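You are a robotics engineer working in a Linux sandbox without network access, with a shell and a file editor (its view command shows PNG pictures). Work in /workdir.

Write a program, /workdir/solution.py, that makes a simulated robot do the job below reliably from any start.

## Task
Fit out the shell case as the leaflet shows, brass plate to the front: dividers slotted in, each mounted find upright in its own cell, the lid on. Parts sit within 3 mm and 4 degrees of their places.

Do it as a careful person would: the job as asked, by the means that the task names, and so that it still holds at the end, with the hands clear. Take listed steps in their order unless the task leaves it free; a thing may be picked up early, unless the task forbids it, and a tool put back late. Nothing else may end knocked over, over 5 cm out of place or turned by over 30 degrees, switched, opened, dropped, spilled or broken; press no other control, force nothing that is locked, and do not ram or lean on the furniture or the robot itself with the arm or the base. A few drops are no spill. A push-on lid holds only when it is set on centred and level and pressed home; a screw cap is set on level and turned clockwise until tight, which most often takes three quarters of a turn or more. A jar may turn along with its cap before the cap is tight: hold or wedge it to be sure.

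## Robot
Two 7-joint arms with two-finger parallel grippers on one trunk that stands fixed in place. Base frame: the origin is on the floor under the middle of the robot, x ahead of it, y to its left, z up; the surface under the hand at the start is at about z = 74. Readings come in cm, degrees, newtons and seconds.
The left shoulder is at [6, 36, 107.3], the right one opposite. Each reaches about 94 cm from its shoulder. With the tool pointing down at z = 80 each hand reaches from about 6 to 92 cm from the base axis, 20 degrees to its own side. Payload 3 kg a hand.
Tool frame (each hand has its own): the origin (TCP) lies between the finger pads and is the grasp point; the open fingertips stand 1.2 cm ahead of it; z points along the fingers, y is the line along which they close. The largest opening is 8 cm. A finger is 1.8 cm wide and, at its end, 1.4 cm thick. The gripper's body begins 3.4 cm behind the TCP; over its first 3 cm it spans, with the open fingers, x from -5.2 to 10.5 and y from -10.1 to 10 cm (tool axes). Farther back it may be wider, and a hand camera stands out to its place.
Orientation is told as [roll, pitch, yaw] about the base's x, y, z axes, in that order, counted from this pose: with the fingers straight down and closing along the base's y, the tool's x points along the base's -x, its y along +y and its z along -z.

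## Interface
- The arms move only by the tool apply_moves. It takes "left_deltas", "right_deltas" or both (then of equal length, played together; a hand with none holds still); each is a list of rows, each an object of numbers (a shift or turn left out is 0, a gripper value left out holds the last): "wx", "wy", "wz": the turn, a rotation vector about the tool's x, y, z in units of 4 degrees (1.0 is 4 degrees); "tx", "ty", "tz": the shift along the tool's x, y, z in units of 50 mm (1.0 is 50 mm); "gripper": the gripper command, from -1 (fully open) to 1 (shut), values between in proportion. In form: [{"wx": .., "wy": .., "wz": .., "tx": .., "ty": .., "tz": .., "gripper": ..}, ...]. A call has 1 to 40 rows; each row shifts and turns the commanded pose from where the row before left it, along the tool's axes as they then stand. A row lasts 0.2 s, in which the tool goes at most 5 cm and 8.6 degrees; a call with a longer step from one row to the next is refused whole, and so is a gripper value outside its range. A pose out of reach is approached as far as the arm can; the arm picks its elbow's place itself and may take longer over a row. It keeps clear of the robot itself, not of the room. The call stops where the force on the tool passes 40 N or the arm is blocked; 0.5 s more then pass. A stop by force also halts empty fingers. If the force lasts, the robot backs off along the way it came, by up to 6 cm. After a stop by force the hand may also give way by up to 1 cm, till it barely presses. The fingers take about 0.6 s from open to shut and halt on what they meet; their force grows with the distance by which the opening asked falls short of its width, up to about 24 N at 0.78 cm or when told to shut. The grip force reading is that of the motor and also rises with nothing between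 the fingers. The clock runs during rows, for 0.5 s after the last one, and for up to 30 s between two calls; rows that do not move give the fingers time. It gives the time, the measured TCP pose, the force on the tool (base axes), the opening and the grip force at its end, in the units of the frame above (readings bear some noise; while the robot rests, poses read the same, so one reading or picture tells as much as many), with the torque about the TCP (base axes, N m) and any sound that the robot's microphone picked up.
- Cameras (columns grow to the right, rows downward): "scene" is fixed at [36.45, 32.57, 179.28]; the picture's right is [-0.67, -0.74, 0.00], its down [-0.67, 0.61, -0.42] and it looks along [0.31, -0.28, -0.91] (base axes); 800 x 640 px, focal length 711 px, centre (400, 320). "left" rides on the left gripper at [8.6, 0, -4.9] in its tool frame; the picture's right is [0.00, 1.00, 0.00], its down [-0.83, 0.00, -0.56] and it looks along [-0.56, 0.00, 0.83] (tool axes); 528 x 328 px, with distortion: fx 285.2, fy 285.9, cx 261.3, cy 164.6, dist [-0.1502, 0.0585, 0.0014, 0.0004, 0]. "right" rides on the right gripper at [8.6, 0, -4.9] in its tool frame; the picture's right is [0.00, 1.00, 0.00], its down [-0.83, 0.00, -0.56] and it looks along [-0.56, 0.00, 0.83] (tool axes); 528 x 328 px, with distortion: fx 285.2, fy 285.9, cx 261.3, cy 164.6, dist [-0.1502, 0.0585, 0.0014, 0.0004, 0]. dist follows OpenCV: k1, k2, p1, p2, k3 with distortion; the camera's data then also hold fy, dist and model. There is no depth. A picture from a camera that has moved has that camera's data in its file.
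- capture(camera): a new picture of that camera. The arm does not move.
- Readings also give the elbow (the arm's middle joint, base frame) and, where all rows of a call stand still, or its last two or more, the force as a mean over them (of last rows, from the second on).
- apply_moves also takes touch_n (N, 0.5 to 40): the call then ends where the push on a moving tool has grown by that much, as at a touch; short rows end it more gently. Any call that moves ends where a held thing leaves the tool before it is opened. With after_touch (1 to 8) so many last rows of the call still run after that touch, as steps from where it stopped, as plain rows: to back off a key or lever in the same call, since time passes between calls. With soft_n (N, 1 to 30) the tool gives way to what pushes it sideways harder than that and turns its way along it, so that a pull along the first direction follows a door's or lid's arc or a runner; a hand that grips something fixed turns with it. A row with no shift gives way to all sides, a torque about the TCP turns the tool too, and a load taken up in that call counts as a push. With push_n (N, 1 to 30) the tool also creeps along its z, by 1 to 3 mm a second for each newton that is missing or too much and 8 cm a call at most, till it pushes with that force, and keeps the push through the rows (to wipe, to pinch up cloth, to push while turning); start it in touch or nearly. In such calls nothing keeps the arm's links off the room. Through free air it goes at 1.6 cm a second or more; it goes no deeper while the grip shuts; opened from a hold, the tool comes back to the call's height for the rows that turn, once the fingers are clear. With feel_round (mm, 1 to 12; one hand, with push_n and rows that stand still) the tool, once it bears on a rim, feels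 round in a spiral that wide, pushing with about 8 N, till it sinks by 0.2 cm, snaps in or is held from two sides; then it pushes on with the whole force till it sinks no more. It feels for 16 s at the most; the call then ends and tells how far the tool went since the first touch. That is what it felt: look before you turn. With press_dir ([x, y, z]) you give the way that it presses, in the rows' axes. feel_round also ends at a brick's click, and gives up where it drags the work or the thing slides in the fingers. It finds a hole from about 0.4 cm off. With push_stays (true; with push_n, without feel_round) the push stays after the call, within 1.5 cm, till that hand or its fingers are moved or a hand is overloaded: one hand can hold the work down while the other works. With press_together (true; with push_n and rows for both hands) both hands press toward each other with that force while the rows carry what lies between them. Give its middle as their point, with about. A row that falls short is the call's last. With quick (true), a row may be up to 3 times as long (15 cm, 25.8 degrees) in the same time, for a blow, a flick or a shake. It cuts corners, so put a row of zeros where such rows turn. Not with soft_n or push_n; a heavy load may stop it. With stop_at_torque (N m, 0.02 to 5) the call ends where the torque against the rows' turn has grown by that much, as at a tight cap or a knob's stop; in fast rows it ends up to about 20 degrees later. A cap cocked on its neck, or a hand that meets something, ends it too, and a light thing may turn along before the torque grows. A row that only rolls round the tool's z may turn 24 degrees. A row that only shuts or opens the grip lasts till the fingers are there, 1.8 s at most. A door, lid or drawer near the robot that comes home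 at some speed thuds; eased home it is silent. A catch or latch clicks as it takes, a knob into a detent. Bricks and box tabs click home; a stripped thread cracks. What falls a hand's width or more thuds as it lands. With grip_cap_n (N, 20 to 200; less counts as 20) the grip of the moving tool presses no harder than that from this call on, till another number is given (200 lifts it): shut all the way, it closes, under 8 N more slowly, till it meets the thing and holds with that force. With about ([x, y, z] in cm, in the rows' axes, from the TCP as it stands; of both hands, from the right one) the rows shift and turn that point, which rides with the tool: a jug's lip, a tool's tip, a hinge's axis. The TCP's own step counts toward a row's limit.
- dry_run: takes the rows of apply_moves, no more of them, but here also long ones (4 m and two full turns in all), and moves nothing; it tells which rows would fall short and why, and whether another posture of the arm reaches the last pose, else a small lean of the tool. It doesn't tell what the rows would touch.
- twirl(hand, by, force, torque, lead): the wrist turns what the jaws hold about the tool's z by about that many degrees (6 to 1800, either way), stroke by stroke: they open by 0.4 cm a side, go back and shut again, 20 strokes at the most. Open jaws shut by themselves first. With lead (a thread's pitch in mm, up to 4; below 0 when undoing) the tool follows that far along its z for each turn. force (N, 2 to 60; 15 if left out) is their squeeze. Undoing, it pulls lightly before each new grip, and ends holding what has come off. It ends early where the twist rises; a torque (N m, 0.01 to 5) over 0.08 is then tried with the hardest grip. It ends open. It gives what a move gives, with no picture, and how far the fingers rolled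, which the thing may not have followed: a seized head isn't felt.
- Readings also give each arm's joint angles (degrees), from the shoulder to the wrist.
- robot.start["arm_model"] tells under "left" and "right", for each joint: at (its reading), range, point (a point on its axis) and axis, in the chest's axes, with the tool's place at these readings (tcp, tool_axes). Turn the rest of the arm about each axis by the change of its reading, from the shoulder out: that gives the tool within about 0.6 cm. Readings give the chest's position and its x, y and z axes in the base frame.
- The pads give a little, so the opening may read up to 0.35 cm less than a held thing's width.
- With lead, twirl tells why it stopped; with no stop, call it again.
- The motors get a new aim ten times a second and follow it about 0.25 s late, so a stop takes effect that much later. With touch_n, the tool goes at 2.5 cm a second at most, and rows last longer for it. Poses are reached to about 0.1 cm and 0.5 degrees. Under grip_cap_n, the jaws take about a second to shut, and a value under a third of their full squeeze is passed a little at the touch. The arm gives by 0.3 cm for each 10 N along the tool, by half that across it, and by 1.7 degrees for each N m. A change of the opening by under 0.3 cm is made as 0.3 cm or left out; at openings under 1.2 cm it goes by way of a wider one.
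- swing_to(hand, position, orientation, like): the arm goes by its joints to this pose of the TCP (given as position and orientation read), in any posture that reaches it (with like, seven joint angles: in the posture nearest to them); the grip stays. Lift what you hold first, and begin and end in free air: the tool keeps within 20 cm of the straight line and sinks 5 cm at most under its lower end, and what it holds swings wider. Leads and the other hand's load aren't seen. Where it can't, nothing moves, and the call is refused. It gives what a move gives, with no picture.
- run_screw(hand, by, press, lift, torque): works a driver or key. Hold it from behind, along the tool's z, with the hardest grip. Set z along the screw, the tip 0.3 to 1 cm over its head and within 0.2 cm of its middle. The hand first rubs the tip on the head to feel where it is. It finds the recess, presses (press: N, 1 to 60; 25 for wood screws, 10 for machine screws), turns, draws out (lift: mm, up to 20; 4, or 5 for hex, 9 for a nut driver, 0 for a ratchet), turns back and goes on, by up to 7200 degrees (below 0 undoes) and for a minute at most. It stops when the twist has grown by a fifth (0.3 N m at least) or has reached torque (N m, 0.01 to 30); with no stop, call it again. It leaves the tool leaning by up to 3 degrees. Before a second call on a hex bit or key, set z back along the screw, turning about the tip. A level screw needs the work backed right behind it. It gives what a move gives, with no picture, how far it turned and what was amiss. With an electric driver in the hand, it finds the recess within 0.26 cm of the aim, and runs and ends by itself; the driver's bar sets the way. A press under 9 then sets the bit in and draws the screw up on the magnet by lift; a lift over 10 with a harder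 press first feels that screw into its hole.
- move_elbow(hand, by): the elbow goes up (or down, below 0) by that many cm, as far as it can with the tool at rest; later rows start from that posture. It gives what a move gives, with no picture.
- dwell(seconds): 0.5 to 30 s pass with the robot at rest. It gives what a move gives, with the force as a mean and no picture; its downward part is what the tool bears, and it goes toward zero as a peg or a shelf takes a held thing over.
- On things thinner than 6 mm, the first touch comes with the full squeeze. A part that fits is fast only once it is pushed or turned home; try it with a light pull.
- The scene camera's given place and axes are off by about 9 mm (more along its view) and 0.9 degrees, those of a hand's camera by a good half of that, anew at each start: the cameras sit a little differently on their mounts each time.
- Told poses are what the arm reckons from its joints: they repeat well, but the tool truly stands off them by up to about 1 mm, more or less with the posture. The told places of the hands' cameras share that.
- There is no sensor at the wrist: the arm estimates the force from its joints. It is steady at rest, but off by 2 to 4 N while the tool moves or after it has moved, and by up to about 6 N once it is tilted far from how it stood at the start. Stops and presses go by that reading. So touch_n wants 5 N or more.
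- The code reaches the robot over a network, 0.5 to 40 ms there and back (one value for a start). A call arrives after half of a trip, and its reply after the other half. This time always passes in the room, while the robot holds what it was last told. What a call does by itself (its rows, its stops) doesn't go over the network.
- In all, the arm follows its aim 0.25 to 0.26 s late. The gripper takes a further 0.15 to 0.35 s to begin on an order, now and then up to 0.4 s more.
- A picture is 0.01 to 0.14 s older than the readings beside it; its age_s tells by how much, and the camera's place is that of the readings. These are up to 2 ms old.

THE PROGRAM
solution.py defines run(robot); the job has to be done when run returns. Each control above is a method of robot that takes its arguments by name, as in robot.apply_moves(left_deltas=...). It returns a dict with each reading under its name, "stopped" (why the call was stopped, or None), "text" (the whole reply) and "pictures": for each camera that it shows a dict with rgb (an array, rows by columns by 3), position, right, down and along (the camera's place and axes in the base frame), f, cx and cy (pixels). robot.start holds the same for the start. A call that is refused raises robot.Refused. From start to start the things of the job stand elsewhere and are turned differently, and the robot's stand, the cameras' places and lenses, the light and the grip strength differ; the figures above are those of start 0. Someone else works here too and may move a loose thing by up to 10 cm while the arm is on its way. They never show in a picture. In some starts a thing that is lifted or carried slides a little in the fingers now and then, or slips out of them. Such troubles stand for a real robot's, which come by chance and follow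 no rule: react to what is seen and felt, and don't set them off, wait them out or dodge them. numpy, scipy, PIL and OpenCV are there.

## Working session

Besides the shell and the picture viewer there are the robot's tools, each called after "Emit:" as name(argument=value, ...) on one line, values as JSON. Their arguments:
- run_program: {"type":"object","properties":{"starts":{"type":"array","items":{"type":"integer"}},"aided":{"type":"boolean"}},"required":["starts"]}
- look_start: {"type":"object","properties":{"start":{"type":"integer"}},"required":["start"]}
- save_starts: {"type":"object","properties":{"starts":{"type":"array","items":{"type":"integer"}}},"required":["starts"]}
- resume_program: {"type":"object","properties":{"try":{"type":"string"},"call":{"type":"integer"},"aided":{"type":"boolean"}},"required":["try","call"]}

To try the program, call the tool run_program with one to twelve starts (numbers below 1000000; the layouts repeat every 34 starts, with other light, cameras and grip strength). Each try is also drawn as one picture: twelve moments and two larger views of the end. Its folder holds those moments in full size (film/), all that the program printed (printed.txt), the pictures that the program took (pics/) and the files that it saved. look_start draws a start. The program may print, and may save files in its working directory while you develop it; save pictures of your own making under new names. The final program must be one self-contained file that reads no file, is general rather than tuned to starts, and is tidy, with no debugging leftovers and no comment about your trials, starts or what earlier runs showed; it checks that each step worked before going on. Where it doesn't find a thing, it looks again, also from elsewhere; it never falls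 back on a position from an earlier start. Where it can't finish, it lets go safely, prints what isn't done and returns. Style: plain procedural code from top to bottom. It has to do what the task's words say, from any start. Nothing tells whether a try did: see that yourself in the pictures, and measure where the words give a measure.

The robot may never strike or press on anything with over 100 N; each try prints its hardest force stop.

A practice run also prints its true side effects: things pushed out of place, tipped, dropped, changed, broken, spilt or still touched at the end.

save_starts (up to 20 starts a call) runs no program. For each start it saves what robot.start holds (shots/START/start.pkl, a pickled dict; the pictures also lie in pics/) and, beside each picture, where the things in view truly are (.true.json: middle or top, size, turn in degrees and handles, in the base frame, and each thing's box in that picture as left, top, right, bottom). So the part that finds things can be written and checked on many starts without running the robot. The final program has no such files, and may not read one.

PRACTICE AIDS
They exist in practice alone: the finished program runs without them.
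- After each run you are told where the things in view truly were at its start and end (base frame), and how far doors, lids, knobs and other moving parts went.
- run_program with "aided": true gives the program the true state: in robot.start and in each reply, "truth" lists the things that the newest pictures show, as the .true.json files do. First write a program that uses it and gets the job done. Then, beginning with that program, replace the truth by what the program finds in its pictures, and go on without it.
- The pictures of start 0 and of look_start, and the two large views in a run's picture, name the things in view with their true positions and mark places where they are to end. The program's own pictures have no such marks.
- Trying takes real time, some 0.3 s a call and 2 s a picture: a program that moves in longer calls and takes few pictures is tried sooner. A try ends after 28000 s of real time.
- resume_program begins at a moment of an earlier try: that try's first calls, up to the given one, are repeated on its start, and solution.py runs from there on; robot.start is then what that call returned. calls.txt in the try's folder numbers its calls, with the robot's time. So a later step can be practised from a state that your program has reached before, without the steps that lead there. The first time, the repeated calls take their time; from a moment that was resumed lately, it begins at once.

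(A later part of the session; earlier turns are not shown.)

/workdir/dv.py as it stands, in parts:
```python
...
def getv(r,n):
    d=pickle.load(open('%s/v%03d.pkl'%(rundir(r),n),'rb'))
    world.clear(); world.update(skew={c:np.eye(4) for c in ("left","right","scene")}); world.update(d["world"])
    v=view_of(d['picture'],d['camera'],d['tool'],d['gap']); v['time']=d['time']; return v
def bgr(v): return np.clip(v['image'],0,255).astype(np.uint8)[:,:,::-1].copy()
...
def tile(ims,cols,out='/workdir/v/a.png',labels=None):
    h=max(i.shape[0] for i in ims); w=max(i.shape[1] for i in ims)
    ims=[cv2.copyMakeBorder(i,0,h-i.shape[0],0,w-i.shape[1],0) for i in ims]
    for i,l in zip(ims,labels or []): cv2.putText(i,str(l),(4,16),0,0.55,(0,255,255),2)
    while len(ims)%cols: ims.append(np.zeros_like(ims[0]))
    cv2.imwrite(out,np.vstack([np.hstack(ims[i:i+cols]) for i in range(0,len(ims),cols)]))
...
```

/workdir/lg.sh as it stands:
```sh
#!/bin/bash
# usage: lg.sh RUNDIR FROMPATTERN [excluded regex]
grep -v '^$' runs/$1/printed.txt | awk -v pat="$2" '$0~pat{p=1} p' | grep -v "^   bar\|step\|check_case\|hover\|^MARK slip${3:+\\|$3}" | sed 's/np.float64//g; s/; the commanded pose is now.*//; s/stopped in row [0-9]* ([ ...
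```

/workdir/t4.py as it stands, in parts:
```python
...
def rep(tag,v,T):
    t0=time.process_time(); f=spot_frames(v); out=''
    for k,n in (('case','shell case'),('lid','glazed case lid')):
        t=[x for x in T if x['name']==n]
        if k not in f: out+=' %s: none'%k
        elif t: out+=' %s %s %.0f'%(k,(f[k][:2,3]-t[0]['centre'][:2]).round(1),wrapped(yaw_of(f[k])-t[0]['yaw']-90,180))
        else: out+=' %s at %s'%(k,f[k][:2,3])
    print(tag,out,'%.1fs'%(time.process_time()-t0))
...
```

View /workdir/v/a.png

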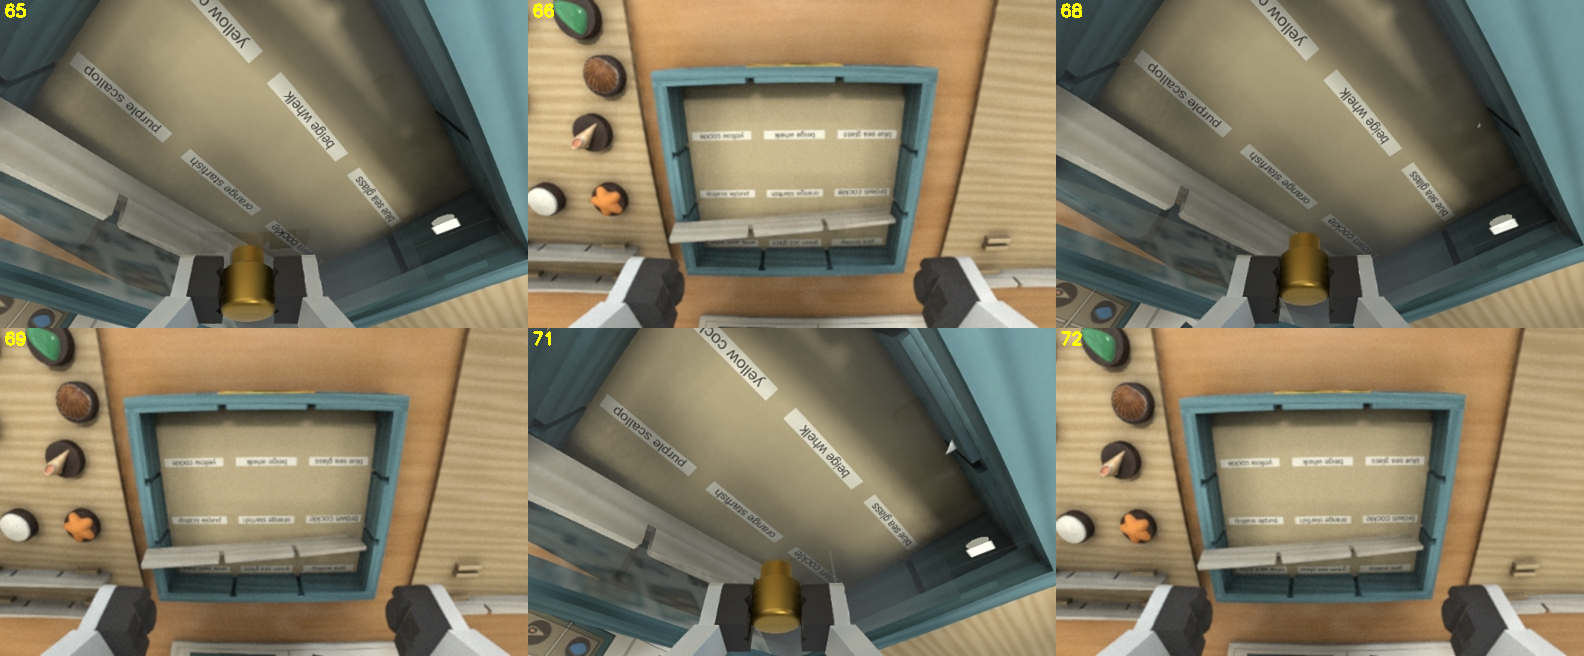

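```bash
cd /workdir && grep -h "^   held" runs/042_*/printed.txt | grep -v "0\.[0-9]* *0\.[0-9]* *0\.[0-9]* *0\.[0-9]* *0\.[0-9]* *0\.[0-9]*[1-9]" | awk '{print $(NF-2)}' | sort | uniq -c; python3 - <<'E'
from dv import *
tile([bgr(getv(d,n)) for d,n in (('runs/043_start21',32),('runs/043_start21',45),('runs/043_start21',39),('runs/044_start44',32),('runs/044_start44',38),('runs/044_start44',42))],3)
E
```

```text
      4 0.
     35 0.01
      2 0.06
      2 0.1
      2 0.11
      5 0.5
```

View /workdir/v/a.png

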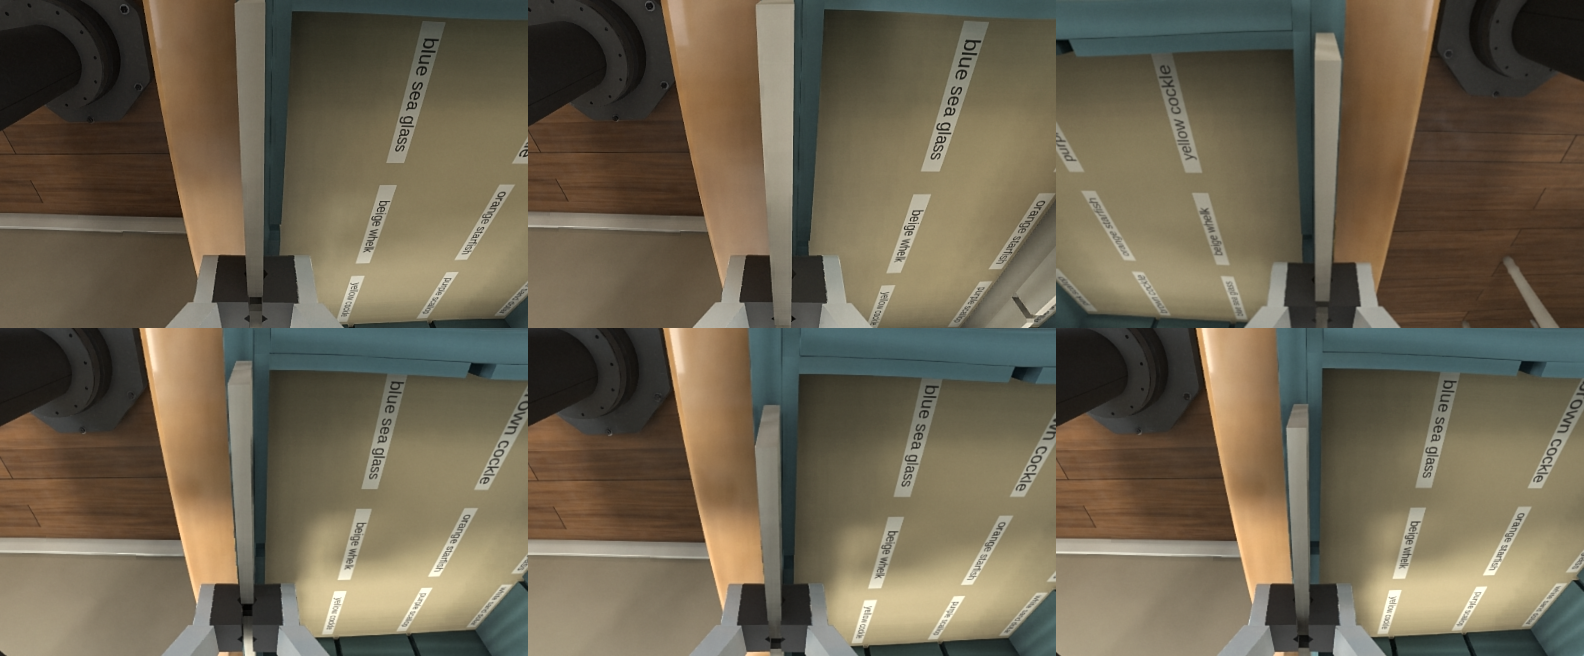

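```bash
cd /workdir && for s in 40 41 42 43 45 46 47 48 49; do echo "=== $s"; W=150 ./lg.sh 044_start$s "MARK drawn" "  T \|gripped\|held\|on wall\|injected\|score\|giver\|taker\|^divider\|board \|FALLEN\|   slot" | sed 's/EVENT slip [0-9] view//; s/glazed case //g; s/ divider//g; s/\(left\|right\) t=[0-9]* //' | cut -c1-125; done
```

```text
=== 40
MARK drawn call 98 t=185
 26 [80.   37.78 82.54] long [80.0, 34.8, 76.1] y-2 t0; long [84.8, 34.7, 76.1] y-1 t0
   ways [0.27, 0.24, 0.21, 0.18, 0.11, 0.1] tilt 1
   at fallen 0.06 [80.13 37.81 77.06 | y -91.71 t -0.20 0.11] [-0.6, -0.9, -0.2] gap 1.91 0.0  
RESULT [-0.11 0.30 0.08 | y -0.21 t -0.80 5.99]
 38 [84.91 37.64 82.68] long [84.9, 34.7, 76.1] y-2 t0; lid [65.0, 35.1, 76.5] y-1 t0
   ways [0.25, 0.22, 0.19, 0.16, 0.08, -0.02] tilt 2
   at fallen 0.03 [84.97 37.76 77.06 | y -91.71 t 0.20 -0.01] [0.0, -0.1, 1.3] gap 1.94 0.0  
RESULT [-0.11 -0.36 0.16 | y 0.06 t 0.01 6.40]
 50 [ 79.15 -25.37  82.54] short [77.4, -23.5, 75.5] y0 t115; short [83.9, -23.6, 76.1] y0 t0
   ways [0.21, 0.15, 0.11] tilt 114
   at fallen 0.10 [77.17 -27.25 76.63 | y 90.01 t 0.00 -12.00] [-3.0, -1.4, 2.8] gap 3.56 0.4  
EVENT call 312 t=505 right [77.27 -27.25 76.72 | y 89.89 t 0.08 -12.20] gap 0.58 STOP passed its limit at 40 N (the readings 
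   missed [77.27 -27.25 76.72 | y 89.89 t 0.08 -12.20] [0.5, 0.2, 0.2] gap 0.58 3.4 STOP passed  
   ways [0.21, 0.16, 0.15, 0.15, 0.14] tilt 94
   at fallen 0.06 [74.75 -27.18 75.98 | y 90.01 t 0.00 0.00] [-3.0, -0.8, 1.4] gap 3.56 0.3  
RESULT [-0.25 -0.08 0.31 | y -179.97 t 0.41 7.16]
 66 [ 83.98 -25.34  82.72] short [87.3, -23.7, 74.7] y0 t112; white sand dollar [71.5, -23.5, 75.7] y24 t0
   ways [] tilt 113
   shoved [86.30 -23.77 76.06 | y -0.09 t -0.51 -21.20] [1.3, 0.5, -1.3] gap 6.98 0.6  
   ways [] tilt 96
   shoved [88.35 -32.15 75.48 | y -0.27 t -0.02 -23.90] [-0.1, -2.3, -2.5] gap 6.98 0.2  
   ways [] tilt 105
   shoved [85.52 -32.11 75.41 | y -0.48 t -0.03 -15.10] [1.1, -0.5, -2.6] gap 6.98 0.4  
   ways [] tilt 104
   shoved [83.81 -25.59 75.34 | y -2.40 t -0.20 -2.39] [-1.2, -0.3, -1.2] gap 0.0 21.3  
   ways [0.28, 0.27, 0.25, 0.25, 0.23, 0.22] tilt 100
   at fallen 0.17 [83.08 -44.62 75.21 | y 87.11 t -0.20 0.01] [-1.3, -0.6, 2.4] gap 3.56 0.0  
RESULT [-0.11 -0.00 -0.01 | y 0.03 t 0.01 -0.13]
MARK slotted call 600 t=969
   shoved [58.98 4.52 77.31 | y -0.01 t -0.20 -0.40] [-4.7, -1.2, 3.3] gap 6.98 0.3  
case slid [70.23 4.55 74.00 | y -0.02 t 0.00 0.00] {'case': (3.6899437599497844), 'left': (1.3869774461602589), 'right': (7.3
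lid at [-5.24 30.60 -3.20 | y -1.43 t 0.01 -0.01]
 97 [67.4  21.82 84.13] lid [66.3, 27.2, 78.0] y-1 t9; short [70.2, 8.1, 76.5] y90 t0
lid at [-3.89 22.46 -1.72 | y -1.45 t -8.89 -0.23]
   lid down False [0.02 -0.04 1.23 | y -0.01 t -0.15 -0.16] [69.81 4.47 81.11 | y 47.29 t 0.27 0.29] [-5.7, 3.8, 20.8] gap 1.
   lid down False [0.20 0.17 1.25 | y 0.02 t 0.21 -0.38] [70.07 4.35 81.16 | y 46.30 t 1.20 0.10] [0.0, 0.0, -1.4] gap 1.76 3
   lid down False [0.14 -0.04 1.04 | y -0.18 t -0.43 -0.67] [70.09 4.17 81.04 | y 44.80 t 1.13 -0.57] [-0.9, 1.3, 1.3] gap 1.
lid at [-0.12 -0.45 0.34 | y -0.23 t -1.35 0.06]
   lid down True [0.04 0.01 0.09 | y -0.23 t -0.00 -0.05] [70.24 4.54 80.83 | y 47.81 t -0.07 -0.07] [-1.7, -2.8, 6.3] gap 1.
lid at [-0.09 -0.05 0.00 | y 0.03 t 0.04 0.11]
MARK shut call 712 t=1122
MARK end call 713 t=1126
=== 41
MARK drawn call 78 t=148
 24 [62.88 16.66 82.51] long [68.5, 20.8, 79.1] y1 t10; lid [65.6, 30.8, 76.5] y4 t0
   ways [0.27, 0.21, 0.2, 0.14] tilt 10
   at fallen 0.03 [68.50 23.85 79.53 | y -89.01 t -9.00 -0.25] [0.3, -2.1, -2.0] gap 1.9 0.0  
RESULT [-0.07 0.30 0.10 | y 0.09 t 0.03 4.33]
 36 [84.91 37.13 82.51] long [84.9, 34.0, 76.1] y0 t0; lid [65.6, 30.8, 76.5] y4 t0
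   ways [0.25, 0.21, 0.19, 0.15, 0.0] tilt 1
   at fallen 0.04 [85.00 37.00 77.02 | y -89.62 t 0.30 -0.10] [-0.9, -1.2, -1.3] gap 1.84 0.0  
RESULT [-0.12 -0.28 0.09 | y 0.12 t 0.02 4.97]
 48 [ 79.6  -25.64  82.76] short [79.7, -23.7, 76.1] y-4 t0; short [84.5, -24.1, 76.1] y-4 t0
   ways [0.25, 0.25, 0.19, 0.19, 0.02, 0.02] tilt 2
   at fallen 0.07 [79.65 -25.45 77.02 | y 86.62 t 0.48 -0.33] [-1.0, 0.5, 0.1] gap 1.9 0.0  
RESULT [-0.22 0.19 0.23 | y 179.96 t 0.43 6.00]
 60 [ 84.52 -25.94  82.36] short [84.7, -24.2, 76.1] y-4 t0; blue sea glass [74.9, -32.1, 75.6] y-33 t0
   ways [0.23, 0.23, 0.17, 0.17, 0.09, 0.09] tilt 1
   at fallen 0.03 [84.59 -26.04 77.04 | y 86.32 t -0.31 -0.18] [-0.9, 0.9, -1.1] gap 1.84 0.0  
RESULT [-0.10 -0.00 0.05 | y 0.07 t 0.02 -0.15]
MARK slotted call 446 t=666
   shoved [58.63 4.56 77.31 | y 0.28 t 0.00 -0.20] [-5.5, -1.3, -0.2] gap 7.0 0.7  
case slid [69.90 4.66 74.00 | y 0.24 t 0.00 0.00] {'case': (3.85211419674917), 'left': (0.9372548919206025), 'right': (1.3893
lid at [-4.10 26.17 -3.19 | y 3.64 t 0.02 0.05]
 74 [69.74  4.66 83.94] long [66.8, 4.6, 76.5] y0 t0; lid [69.3, 7.6, 80.3] y1 t0
lid at [-0.44 0.45 0.22 | y 1.07 t 0.86 -1.68]
lid at [-0.47 2.98 0.56 | y 0.40 t 0.07 0.48]
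   lid down False [-0.03 0.05 0.33 | y 0.10 t 0.05 -0.20] [69.93 5.02 81.14 | y -47.52 t 0.02 0.57] [-0.5, -0.5, -2.8] gap 1.
   lid down False [-0.02 -0.00 0.37 | y -0.16 t 0.34 -0.28] [69.91 4.96 81.18 | y -47.42 t -1.38 0.77] [-0.4, 0.9, -1.9] gap 
   lid down False [0.08 0.08 0.27 | y 0.00 t 0.32 -0.19] [70.05 5.27 81.15 | y -47.14 t -2.17 0.58] [-1.6, 0.7, -0.3] gap 1.7
lid at [-0.07 0.56 0.62 | y -0.07 t 1.69 0.99]
   lid down False [-0.01 0.00 0.03 | y -0.00 t 0.20 -0.07] [70.02 4.57 80.91 | y -47.71 t -0.08 1.28] [-0.7, -0.9, -4.1] gap 
lid at [-0.07 0.02 0.02 | y -0.06 t 0.00 0.15]
MARK shut call 566 t=821
MARK end call 567 t=824
=== 42
MARK drawn call 115 t=222
 30 [62.95 16.42 82.56] long [68.0, 19.8, 79.2] y-1 t14; lid [64.8, 34.2, 76.5] y-3 t0
   ways [0.27, 0.21, 0.2, 0.14] tilt 18
   at fallen 0.05 [68.21 22.96 79.56 | y -91.94 t -10.06 12.61] [-1.3, -0.7, 0.3] gap 1.89 0.1  
RESULT [-0.07 -0.36 0.16 | y 0.10 t 0.20 3.94]
 42 [84.7  35.94 82.49] long [84.6, 33.1, 76.1] y-3 t0; lid [64.8, 34.2, 76.5] y-3 t0
   ways [0.26, 0.22, 0.2, 0.17, 0.02, -0.08] tilt 2
   at fallen 0.05 [84.83 36.16 77.00 | y -92.81 t 0.11 0.19] [0.2, 0.4, 1.6] gap 1.86 0.0  
RESULT [-0.06 -0.32 0.13 | y -0.00 t -0.17 4.30]
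 54 [ 69.73 -10.68  82.58] orange starfish [72.1, -11.7, 75.8] y-40 t0; short [70.2, -15.6, 75.0] y49 t90
   ways [0.23, 0.23, 0.21, 0.17, 0.17, 0.15] tilt 91
   at fallen 0.03 [66.43 -12.41 76.04 | y -40.81 t 0.07 0.08] [0.0, 1.0, 0.4] gap 3.62 0.0  
EVENT call 348 t=572 right [46.42 -31.24 101.35 | y 50.59 t 12.45 0.29] gap 3.01 stopped in row 9 (right hand): the arm was b
EVENT call 349 t=574 right [46.66 -30.78 101.26 | y 52.80 t 12.72 0.16] gap 3.01 stopped in row 2 (right hand): the arm was b
EVENT call 350 t=575 right [47.89 -27.97 101.26 | y 65.76 t 16.27 -1.44] gap 3.01 stopped in row 4 (right hand): the arm was 
EVENT call 351 t=577 right [48.16 -27.50 101.07 | y 68.65 t 16.85 -1.99] gap 3.01 stopped in row 2 (right hand): the arm was 
RESULT [-0.11 -0.00 0.05 | y 0.00 t 0.00 -0.08]
 67 [ 74.85 -15.03  82.65] short [76.8, -17.8, 75.9] y19 t65; orange starfish [72.1, -11.7, 75.8] y-40 t0
   ways [0.28, 0.27, 0.25, 0.25, 0.23, 0.22] tilt 69
   at fallen 0.15 [79.40 -24.70 76.59 | y 109.63 t -2.00 11.91] [-1.9, -1.1, 3.5] gap 3.55 0.1  
 71 [ 62.39 -12.63  95.63] beige whelk [61.2, -12.5, 76.1] y-119 t0; green sea glass [54.8, -13.3, 75.6] y-165 t0
   ways [0.28, 0.28, 0.27, 0.27, 0.25, 0.25] tilt 76
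   at fallen 0.07 [57.50 -7.98 81.02 | y 51.12 t -3.66 17.93] [-1.6, -1.1, 0.7] gap 3.65 0.0  
RESULT [0.10 0.28 0.24 | y 179.96 t 0.15 -2.96]
MARK slotted call 649 t=963
   shoved [58.73 4.57 77.29 | y 0.49 t 0.20 -0.10] [-1.8, -1.8, 1.7] gap 7.01 0.8  
case slid [70.02 4.61 74.00 | y 0.52 t 0.00 0.00] {'case': (3.7565803799047757), 'left': (1.8949723434341479), 'right': (3.55
lid at [-4.87 29.60 -3.20 | y -3.60 t 0.11 -0.04]
 86 [69.65  6.56 84.35] short [70.0, 8.2, 76.5] y-90 t0; long [66.9, 4.6, 76.5] y1 t0
lid at [0.13 8.32 0.43 | y 89.80 t 0.55 1.26]
lid at [-1.13 7.10 0.59 | y -0.73 t -0.19 -0.19]
   lid down False [-0.01 0.02 0.07 | y 0.19 t 0.16 -0.27] [70.03 4.66 80.87 | y -46.99 t 0.05 -0.64] [-1.7, 0.9, -2.3] gap 1.
lid at [-0.08 0.06 0.03 | y -0.08 t -0.00 0.02]
MARK shut call 721 t=1071
MARK end call 722 t=1074
=== 43
MARK drawn call 94 t=177
 26 [71.97 21.64 82.61] long [77.2, 24.8, 76.1] y-3 t0; lid [62.9, 28.1, 76.5] y-92 t0
   ways [0.27, 0.21, 0.18, 0.14, 0.1, -0.09] tilt 2
   at fallen 0.08 [77.34 27.86 77.15 | y -92.90 t -0.09 0.20] [1.6, 1.6, 1.5] gap 1.89 0.1  
   ways [0.27, 0.27, 0.21, 0.21, 0.2, 0.2] tilt 6
   at fallen 0.06 [68.03 3.67 77.44 | y -90.40 t -0.80 -0.19] [1.6, -1.2, 0.7] gap 2.08 0.0  
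   ways [0.27, 0.27, 0.21, 0.21, 0.2, 0.2] tilt 11
   at fallen 0.05 [68.13 -4.56 79.78 | y 90.02 t -9.20 -0.20] [0.2, 0.1, 2.0] gap 2.08 0.1  
RESULT [-0.05 0.35 0.19 | y -0.34 t -1.09 4.53]
 66 [67.83 14.18 82.5 ] long [73.8, 17.8, 79.0] y-1 t8; long [68.1, -0.5, 76.5] y0 t0
   ways [0.27, 0.21, 0.2, 0.14] tilt 8
   at fallen 0.05 [73.92 20.85 79.51 | y -91.42 t -7.59 0.39] [-0.1, 1.9, 0.8] gap 1.92 0.0  
RESULT [-0.08 0.29 0.14 | y -0.47 t -0.38 5.98]
 78 [ 73.38 -22.94  82.59] short [77.0, -24.9, 76.1] y-17 t0; orange starfish [72.3, -18.7, 75.8] y36 t0
   ways [0.0, -0.01, -0.05, -0.06] tilt 2
   at fallen 0.07 [76.65 -26.68 77.12 | y 72.20 t -0.32 -0.00] [1.0, 0.5, 1.7] gap 1.92 0.0  
RESULT [0.01 0.00 0.06 | y 0.00 t 0.01 -0.06]
 90 [ 84.6  -30.31  82.64] short [82.6, -28.7, 75.5] y0 t113; white sand dollar [72.9, -28.5, 75.7] y0 t0
   ways [0.21, 0.2, 0.15, 0.14] tilt 117
   at fallen 0.13 [82.44 -24.85 76.76 | y -90.89 t -1.19 -11.68] [0.0, 1.0, 4.2] gap 3.58 0.0  
   missed [82.42 -24.82 76.78 | y -90.86 t -1.49 -11.88] [-1.5, 0.6, 4.9] gap 0.0 22.8  
   ways [0.21, 0.15, 0.03, -0.03] tilt 93
   at fallen 0.08 [81.93 -25.02 76.14 | y -90.30 t 0.00 0.10] [1.2, 1.5, 2.6] gap 3.55 0.1  
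RESULT [0.05 -0.00 0.01 | y -0.02 t -0.00 0.07]
MARK slotted call 806 t=1128
   shoved [58.92 -0.30 77.32 | y 0.10 t -0.40 -0.20] [-3.8, 0.3, 2.6] gap 6.98 0.1  
case slid [70.23 -0.45 74.00 | y 0.07 t 0.00 0.00] {'case': (3.6999857328896866), 'left': (2.382522690648898), 'right': (2.96
lid at [-7.22 28.48 -3.20 | y 87.36 t 0.06 -0.10]
 108 [70.24 -0.49 83.94] lid [70.3, -0.3, 79.7] y-180 t0; long [67.2, -0.4, 76.5] y0 t0
lid at [-0.01 0.04 0.04 | y -0.22 t 0.01 -0.31]
MARK shut call 842 t=1194
MARK end call 843 t=1198
=== 45
MARK drawn call 125 t=237
 30 [80.18 25.19 82.43] long [80.0, 28.3, 76.1] y3 t0; long [84.8, 28.5, 76.1] y3 t0
   ways [0.24, 0.18, 0.01, -0.11] tilt 1
   at fallen 0.02 [80.23 25.30 76.95 | y 93.19 t -0.39 -0.12] [0.9, 0.0, 2.2] gap 1.8 0.0  
RESULT [0.09 -0.00 0.05 | y 0.01 t -0.02 0.02]
 42 [65.66 12.9  82.58] long [72.2, 16.7, 79.0] y3 t9; lid [65.0, 25.2, 76.5] y-101 t0
   ways [0.27, 0.21, 0.2, 0.14] tilt 9
   at fallen 0.03 [71.85 19.89 79.39 | y -86.62 t -8.99 -0.43] [0.0, -0.2, 1.6] gap 1.92 0.1  
RESULT [0.10 0.00 0.05 | y -0.00 t 0.01 0.03]
 54 [ 69.46 -18.68  82.64] beige whelk [65.3, -20.7, 76.1] y46 t0; short [74.4, -20.9, 75.7] y-63 t125
   ways [0.23, 0.22, 0.21, 0.07] tilt 124
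   at fallen 0.22 [70.13 -23.35 76.67 | y 28.01 t 10.51 5.59] [-0.4, 0.6, -1.5] gap 3.56 0.1 STOP changed 
EVENT call 350 t=570 right [70.47 -23.50 77.79 | y 27.87 t 10.58 5.02] gap 1.2 STOP passed its limit at 84 N (the readings ar
   missed [70.47 -23.50 77.79 | y 27.87 t 10.58 5.02] [1.1, 0.9, 0.8] gap 1.2 0.1 STOP passed  
   ways [0.23, 0.21] tilt 113
   at fallen 0.30 [70.27 -23.37 76.69 | y 27.33 t -10.75 -5.33] [-0.8, 1.5, 0.7] gap 3.64 0.0 STOP changed 
   missed [70.26 -23.37 76.70 | y 27.33 t -10.75 -5.33] [-0.5, 0.8, -0.3] gap 0.0 30.0  
   ways [0.23, 0.22, 0.21, 0.21, 0.19, 0.09] tilt 84
   at fallen 0.13 [80.57 -16.29 76.06 | y 27.21 t -0.32 0.18] [-0.9, -0.4, 0.6] gap 3.6 0.1 STOP changed 
RESULT [-0.03 0.00 0.06 | y 0.05 t 0.02 -0.15]
 73 [ 79.08 -24.36  82.64] short [82.1, -26.1, 75.0] y-1 t90; white sand dollar [75.0, -31.0, 75.7] y-38 t0
   ways [0.25, 0.23, 0.22, 0.21, 0.21, 0.19] tilt 87
   at fallen 0.18 [81.97 -32.00 76.06 | y 89.31 t 0.40 0.10] [-0.3, 1.5, -0.3] gap 3.6 0.0 STOP changed 
RESULT [-0.03 0.00 0.02 | y -0.03 t 0.02 0.19]
MARK slotted call 589 t=903
   shoved [58.52 -0.50 77.34 | y 0.61 t 0.00 -0.20] [-5.9, 2.1, 2.3] gap 6.96 0.2  
case slid [69.66 -0.37 74.00 | y 0.83 t 0.00 0.00] {'case': (3.974780568977536), 'left': (1.458259796095362), 'right': (3.006
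lid at [-4.35 25.64 -3.14 | y 78.21 t 0.06 -0.18]
 88 [69.63 -0.38 83.97] lid [69.5, -0.4, 80.0] y-180 t2; long [66.7, -0.5, 76.5] y1 t0
lid at [1.13 1.12 0.72 | y 88.95 t 0.36 0.08]
lid at [-0.28 0.03 0.36 | y -0.77 t 0.19 1.57]
   lid down False [0.01 0.04 0.03 | y 0.30 t -0.18 -0.21] [69.65 -0.37 80.82 | y -46.69 t -0.22 -0.21] [0.2, 1.4, -2.1] gap 1
lid at [-0.08 0.05 -0.04 | y -0.02 t 0.20 -0.03]
MARK shut call 663 t=1022
MARK end call 664 t=1026
=== 46
MARK drawn call 104 t=212
 28 [69.08 21.52 82.61] long [73.5, 26.1, 78.8] y0 t11; lid [64.6, 35.4, 76.5] y-2 t0
   ways [0.27, 0.24, 0.21, 0.2, 0.18, 0.14] tilt 13
   at fallen 0.08 [73.51 29.19 79.35 | y -89.40 t -6.10 0.23] [-0.5, 1.3, 0.7] gap 2.32 0.0  
RESULT [0.01 -0.24 -0.03 | y 0.36 t 0.31 3.66]
 40 [73.15 23.86 82.53] long [76.5, 27.5, 75.0] y-3 t90; lid [64.6, 35.4, 76.5] y-2 t0
   ways [0.28, 0.27, 0.25, 0.23, 0.22, 0.21] tilt 88
   at fallen 0.05 [75.93 19.09 76.07 | y 87.42 t -0.10 0.00] [1.6, 3.1, -0.3] gap 3.56 0.0  
RESULT [0.07 -0.00 0.04 | y 0.07 t -0.03 0.07]
 53 [ 73.76 -16.61  82.49] orange starfish [73.5, -13.1, 75.8] y-51 t0; short [76.4, -19.2, 75.5] y-2 t65
   ways [0.28, 0.25, 0.22, 0.19] tilt 69
   at fallen 0.33 [76.51 -26.48 76.62 | y 88.68 t 0.27 11.90] [1.4, -0.7, 0.0] gap 3.59 0.1 STOP changed 
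EVENT call 343 t=581 right [76.65 -26.38 77.04 | y 88.78 t 0.25 11.90] gap 1.4 STOP passed its limit at 40 N (the readings ar
   missed [76.65 -26.38 77.04 | y 88.78 t 0.25 11.90] [-0.2, -0.3, -1.9] gap 1.4 0.1 STOP passed  
   ways [0.28, 0.27, 0.25, 0.22, 0.21, 0.19] tilt 91
   at fallen 0.09 [77.58 -26.17 76.01 | y 89.88 t -0.20 -0.10] [-1.4, 0.3, 2.6] gap 3.67 1.2  
RESULT [0.01 -0.00 0.03 | y -0.01 t -0.00 -0.08]
Stopped: a short is out of reach
MARK slotted call 508 t=801
   shoved [63.68 4.40 77.35 | y 0.02 t -0.10 -0.50] [-6.7, 2.5, 1.1] gap 6.99 0.2  
case slid [74.87 4.51 74.00 | y 0.21 t 0.00 0.00] {'case': (3.7994731268537976), 'left': (6.7012603162365565), 'right': (8.95
lid at [-10.12 30.97 -3.19 | y -2.17 t 0.02 -0.11]
 80 [74.91  4.45 84.04] lid [74.2, 6.5, 80.3] y0 t0; long [78.0, 4.5, 76.5] y0 t0
lid at [0.33 2.98 1.38 | y 90.10 t 0.10 0.44]
lid at [-0.68 3.42 0.98 | y -0.23 t -0.24 2.31]
lid at [-0.71 3.46 0.95 | y -0.33 t -0.25 2.12]
lid at [-0.69 3.50 0.91 | y -0.41 t -0.34 1.96]
Stopped: the lid is not on. Not fitted: a short, the pink scallop, the green sea glass, the white sand dollar, the brown cock
MARK end call 566 t=899
=== 47
MARK drawn call 114 t=205
 29 [64.88 17.59 82.54] long [71.1, 21.7, 79.0] y-1 t9; lid [65.0, 31.5, 76.5] y-2 t0
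   ways [0.27, 0.21, 0.2, 0.14] tilt 10
   at fallen 0.04 [71.10 24.76 79.46 | y -90.89 t -9.00 0.04] [3.0, -1.5, 1.5] gap 1.9 0.0  
RESULT [-0.11 -0.28 0.08 | y 0.28 t 0.20 5.37]
 41 [76.38 26.29 82.56] long [82.9, 29.1, 76.1] y-2 t0; lid [65.0, 31.5, 76.5] y-2 t0
   ways [0.27, 0.21, 0.11, 0.07, -0.09] tilt 1
   at fallen 0.03 [83.13 32.18 76.96 | y -92.80 t -0.70 0.03] [1.6, 0.3, 0.2] gap 1.8 0.0  
 48 [61.97  7.56 80.7 ] long [62.0, 4.6, 76.5] y0 t0; long [68.3, 4.5, 76.5] y0 t0
RESULT [0.06 -0.00 0.01 | y 0.03 t -0.03 0.07]
 54 [ 68.21 -12.22  82.74] orange starfish [74.9, -11.7, 75.8] y-45 t0; beige whelk [60.9, -13.8, 76.1] y125 t0
   ways [] tilt 64
RESULT [0.03 0.00 0.07 | y 0.01 t -0.00 -0.04]
   ways [] tilt 73
   shoved [69.16 -21.82 76.62 | y -49.30 t -0.14 0.01] [0.9, 0.6, -0.8] gap 0.0 17.8  
   ways [0.21, 0.19, 0.18] tilt 91
   at fallen 0.14 [80.31 -11.73 76.00 | y 42.10 t -0.27 0.30] [1.1, 0.7, 2.6] gap 3.59 0.0  
 73 [ 80.24 -11.76  85.86] orange starfish [74.9, -11.7, 75.8] y-45 t0; short [74.6, -17.2, 75.0] y-44 t90
   ways [0.21, 0.19, 0.19] tilt 90
   at fallen 0.23 [80.23 -11.47 76.02 | y 45.50 t -0.43 0.56] [-0.5, 0.5, 3.8] gap 3.54 0.1  
RESULT [0.05 0.00 0.07 | y 0.00 t 0.00 -0.17]
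MARK slotted call 497 t=789
   shoved [58.83 4.54 77.36 | y 0.20 t 0.20 -0.10] [-2.3, -1.2, 1.0] gap 7.0 0.2  
case slid [70.07 4.58 74.00 | y 0.26 t 0.00 0.00] {'case': (3.780977800977311), 'left': 0.0, 'right': (3.5628381380623466)}
lid at [-4.97 26.86 -3.17 | y -2.10 t -0.03 -0.28]
 88 [69.95  4.58 83.93] lid [70.2, 4.7, 79.7] y0 t0; long [67.0, 4.7, 76.5] y0 t0
lid at [-0.03 0.06 0.05 | y -0.06 t -0.05 -0.51]
MARK shut call 528 t=844
MARK end call 529 t=847
=== 48
MARK drawn call 108 t=210
 28 [72.1  23.36 82.72] long [77.3, 26.4, 76.1] y4 t0; lid [63.5, 28.0, 76.5] y-3 t0
   ways [0.27, 0.21, 0.2, 0.14] tilt 1
   at fallen 0.03 [77.11 29.48 77.00 | y -85.99 t -0.01 0.10] [-0.1, -1.4, -0.3] gap 1.85 0.1  
RESULT [-0.10 -0.35 0.02 | y 0.25 t 0.52 4.66]
 40 [84.53 32.95 82.49] long [88.2, 30.3, 74.6] y4 t109; lid [63.5, 28.0, 76.5] y-3 t0
   ways [] tilt 110
   shoved [87.07 30.11 75.67 | y 4.17 t 1.35 -21.16] [4.2, 0.2, 0.9] gap 7.0 0.4  
   ways [] tilt 118
   shoved [85.64 29.93 76.52 | y 4.53 t 1.26 -14.65] [4.6, 0.5, 11.3] gap 6.97 0.1  
   ways [] tilt 114
   shoved [84.74 29.99 76.30 | y 4.01 t 0.81 -11.57] [7.1, -1.1, 6.5] gap 6.97 0.4  
   ways [] tilt 118
   shoved [84.51 21.98 76.11 | y 3.80 t 0.29 -7.40] [0.0, -0.9, 4.2] gap 0.0 30.9  
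   ways [] tilt 96
   shoved [85.04 26.30 75.36 | y 6.11 t 0.55 -6.08] [0.4, -1.1, 0.8] gap 0.0 30.6  
   ways [] tilt 85
   ways [0.28, 0.27, 0.25, 0.25, 0.23, 0.22] tilt 96
   at fallen 0.22 [82.88 48.29 75.21 | y -83.99 t -0.09 -0.11] [-0.6, 0.3, 4.7] gap 3.56 0.4  
 71 [82.9  48.29 82.81] long [83.6, 39.4, 74.2] y8 t90; lid [59.0, 29.6, 76.5] y4 t0
   ways [0.28, 0.27, 0.25, 0.25, 0.23, 0.22] tilt 96
   at fallen 0.05 [82.06 49.17 75.26 | y -81.29 t 0.71 0.01] [-0.8, -0.9, -0.6] gap 3.59 0.1  
RESULT [0.08 -0.00 0.02 | y 0.02 t -0.01 0.08]
 84 [ 79.62 -30.26  82.58] short [79.7, -28.4, 76.1] y0 t0; short [84.5, -28.5, 76.1] y0 t0
   ways [0.25, 0.25, 0.25, 0.22, 0.19, 0.19] tilt 1
   at fallen 0.05 [79.74 -30.25 76.88 | y 89.89 t 0.30 -0.00] [-1.5, 0.4, 0.5] gap 1.85 0.0  
RESULT [0.00 0.00 0.01 | y 0.04 t 0.01 -0.14]
 96 [ 84.51 -30.35  82.46] short [84.5, -28.6, 76.1] y0 t0; white sand dollar [73.5, -27.0, 75.7] y-90 t0
   ways [0.24, 0.24, 0.23, 0.2, 0.18, 0.18] tilt 1
   at fallen 0.05 [84.55 -30.42 77.01 | y 90.29 t 0.70 -0.20] [-1.1, 0.1, 0.4] gap 1.76 0.0  
RESULT [-0.01 0.00 0.02 | y -0.03 t 0.01 0.09]
MARK slotted call 659 t=1087
   shoved [58.10 1.13 77.34 | y -4.19 t -0.40 0.03] [-3.9, -1.3, 1.3] gap 6.97 0.0  
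case slid [69.35 0.30 74.00 | y -4.14 t 0.00 0.00] {'case': (3.7896998647377274), 'left': (5.7924427844663455), 'right': (2.9
lid at [-12.50 28.44 -3.17 | y 8.48 t -0.07 -0.04]
 118 [66.09  9.39 83.95] short [69.7, 3.8, 76.5] y-94 t0; lid [64.0, 15.8, 79.0] y3 t12
lid at [-6.40 14.69 -0.64 | y 7.16 t -11.75 -4.04]
   lid down False [0.00 0.03 0.07 | y 0.14 t 0.07 0.05] [69.46 0.44 80.85 | y 44.01 t 0.49 -0.08] [0.1, 0.0, -2.4] gap 1.74 3
lid at [-0.05 -0.08 0.04 | y 0.16 t -0.05 0.04]
MARK shut call 719 t=1179
MARK end call 720 t=1183
=== 49
MARK drawn call 83 t=159
 26 [66.68 31.53 82.61] long [72.3, 36.2, 78.6] y2 t7; lid [64.8, 44.5, 76.5] y1 t0
   ways [0.27, 0.24, 0.21, 0.2, 0.18, 0.16] tilt 9
   at fallen 0.03 [72.24 39.31 79.15 | y -87.82 t -7.10 -0.17] [0.6, -1.0, 1.3] gap 2.02 0.0  
RESULT [-0.13 -0.43 0.05 | y 0.04 t -0.25 6.54]
 40 [84.83 41.74 81.76] long [84.7, 44.8, 76.1] y1 t0; lid [64.9, 44.5, 76.5] y1 t0
   ways [0.22, 0.16, 0.09] tilt 3
   at fallen 0.08 [84.78 41.72 77.12 | y 90.69 t -0.70 -0.11] [1.9, -1.2, 0.5] gap 1.89 0.1  
RESULT [-0.11 -0.31 0.00 | y 0.10 t -0.20 5.87]
 56 [70.82 -6.46 82.53] orange starfish [70.3, -5.7, 75.8] y-23 t0; short [74.6, -9.4, 75.0] y-3 t90
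   ways [0.28, 0.27, 0.25, 0.22, 0.21, 0.19] tilt 88
   at fallen 0.09 [75.05 -2.18 76.03 | y -92.61 t 0.30 0.09] [1.6, -0.7, 2.5] gap 3.59 0.1  
RESULT [0.07 0.00 0.05 | y -0.00 t 0.02 0.21]
 69 [ 82.   -15.28  82.59] short [79.7, -13.1, 75.0] y0 t90; white sand dollar [71.0, -14.5, 75.7] y91 t0
   ways [0.21] tilt 88
   at fallen 0.27 [79.93 -16.83 76.10 | y 89.71 t 0.30 -0.10] [-0.9, 1.1, 2.9] gap 3.61 0.1  
RESULT [0.05 0.00 0.06 | y -0.02 t 0.01 0.15]
MARK slotted call 540 t=812
   shoved [59.07 14.72 77.34 | y -0.31 t -0.10 -0.20] [-3.2, -3.4, 2.6] gap 6.99 0.2  
case slid [70.38 14.72 74.00 | y -0.33 t 0.00 0.00] {'case': (3.7349133226918667), 'left': (1.9530902455983181), 'right': (5.
lid at [-5.59 29.78 -3.18 | y 1.23 t 0.01 -0.23]
 84 [67.37 31.47 84.01] lid [66.5, 36.4, 78.4] y1 t11; short [70.3, 18.2, 76.5] y-90 t0
lid at [-3.96 21.38 -1.28 | y 0.85 t -11.02 -0.33]
   lid down False [-0.00 -0.03 -0.03 | y 0.06 t 0.12 -0.09] [69.87 14.73 81.16 | y 46.99 t 0.68 0.87] [-0.6, -0.6, -0.4] gap 
lid at [-0.63 -0.05 0.34 | y -0.08 t 0.09 1.56]
   lid down True [-0.02 0.03 -0.27 | y -0.41 t 0.05 0.37] [70.57 13.90 82.87 | y 47.79 t -0.97 1.01] [-0.1, -1.5, -0.7] gap 1
lid at [0.07 -0.97 0.30 | y 0.93 t -1.50 -0.43]
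   lid down True [-0.04 -0.03 -0.26 | y 0.19 t 0.03 0.04] [69.85 14.25 81.38 | y 47.69 t -0.61 -0.52] [-0.3, 0.4, 0.7] gap 1.
lid at [-0.49 -0.32 0.74 | y 0.01 t -0.54 0.73]
   lid down False [0.00 -0.01 0.07 | y -0.15 t -0.10 -0.22] [70.17 14.76 81.12 | y 46.89 t 0.82 0.88] [1.9, -0.7, -0.4] gap 1
Stopped: the lid is not on. Not fitted: the pink scallop, the green sea glass, the white sand dollar, the brown cockle, the o
MARK end call 685 t=1004
```

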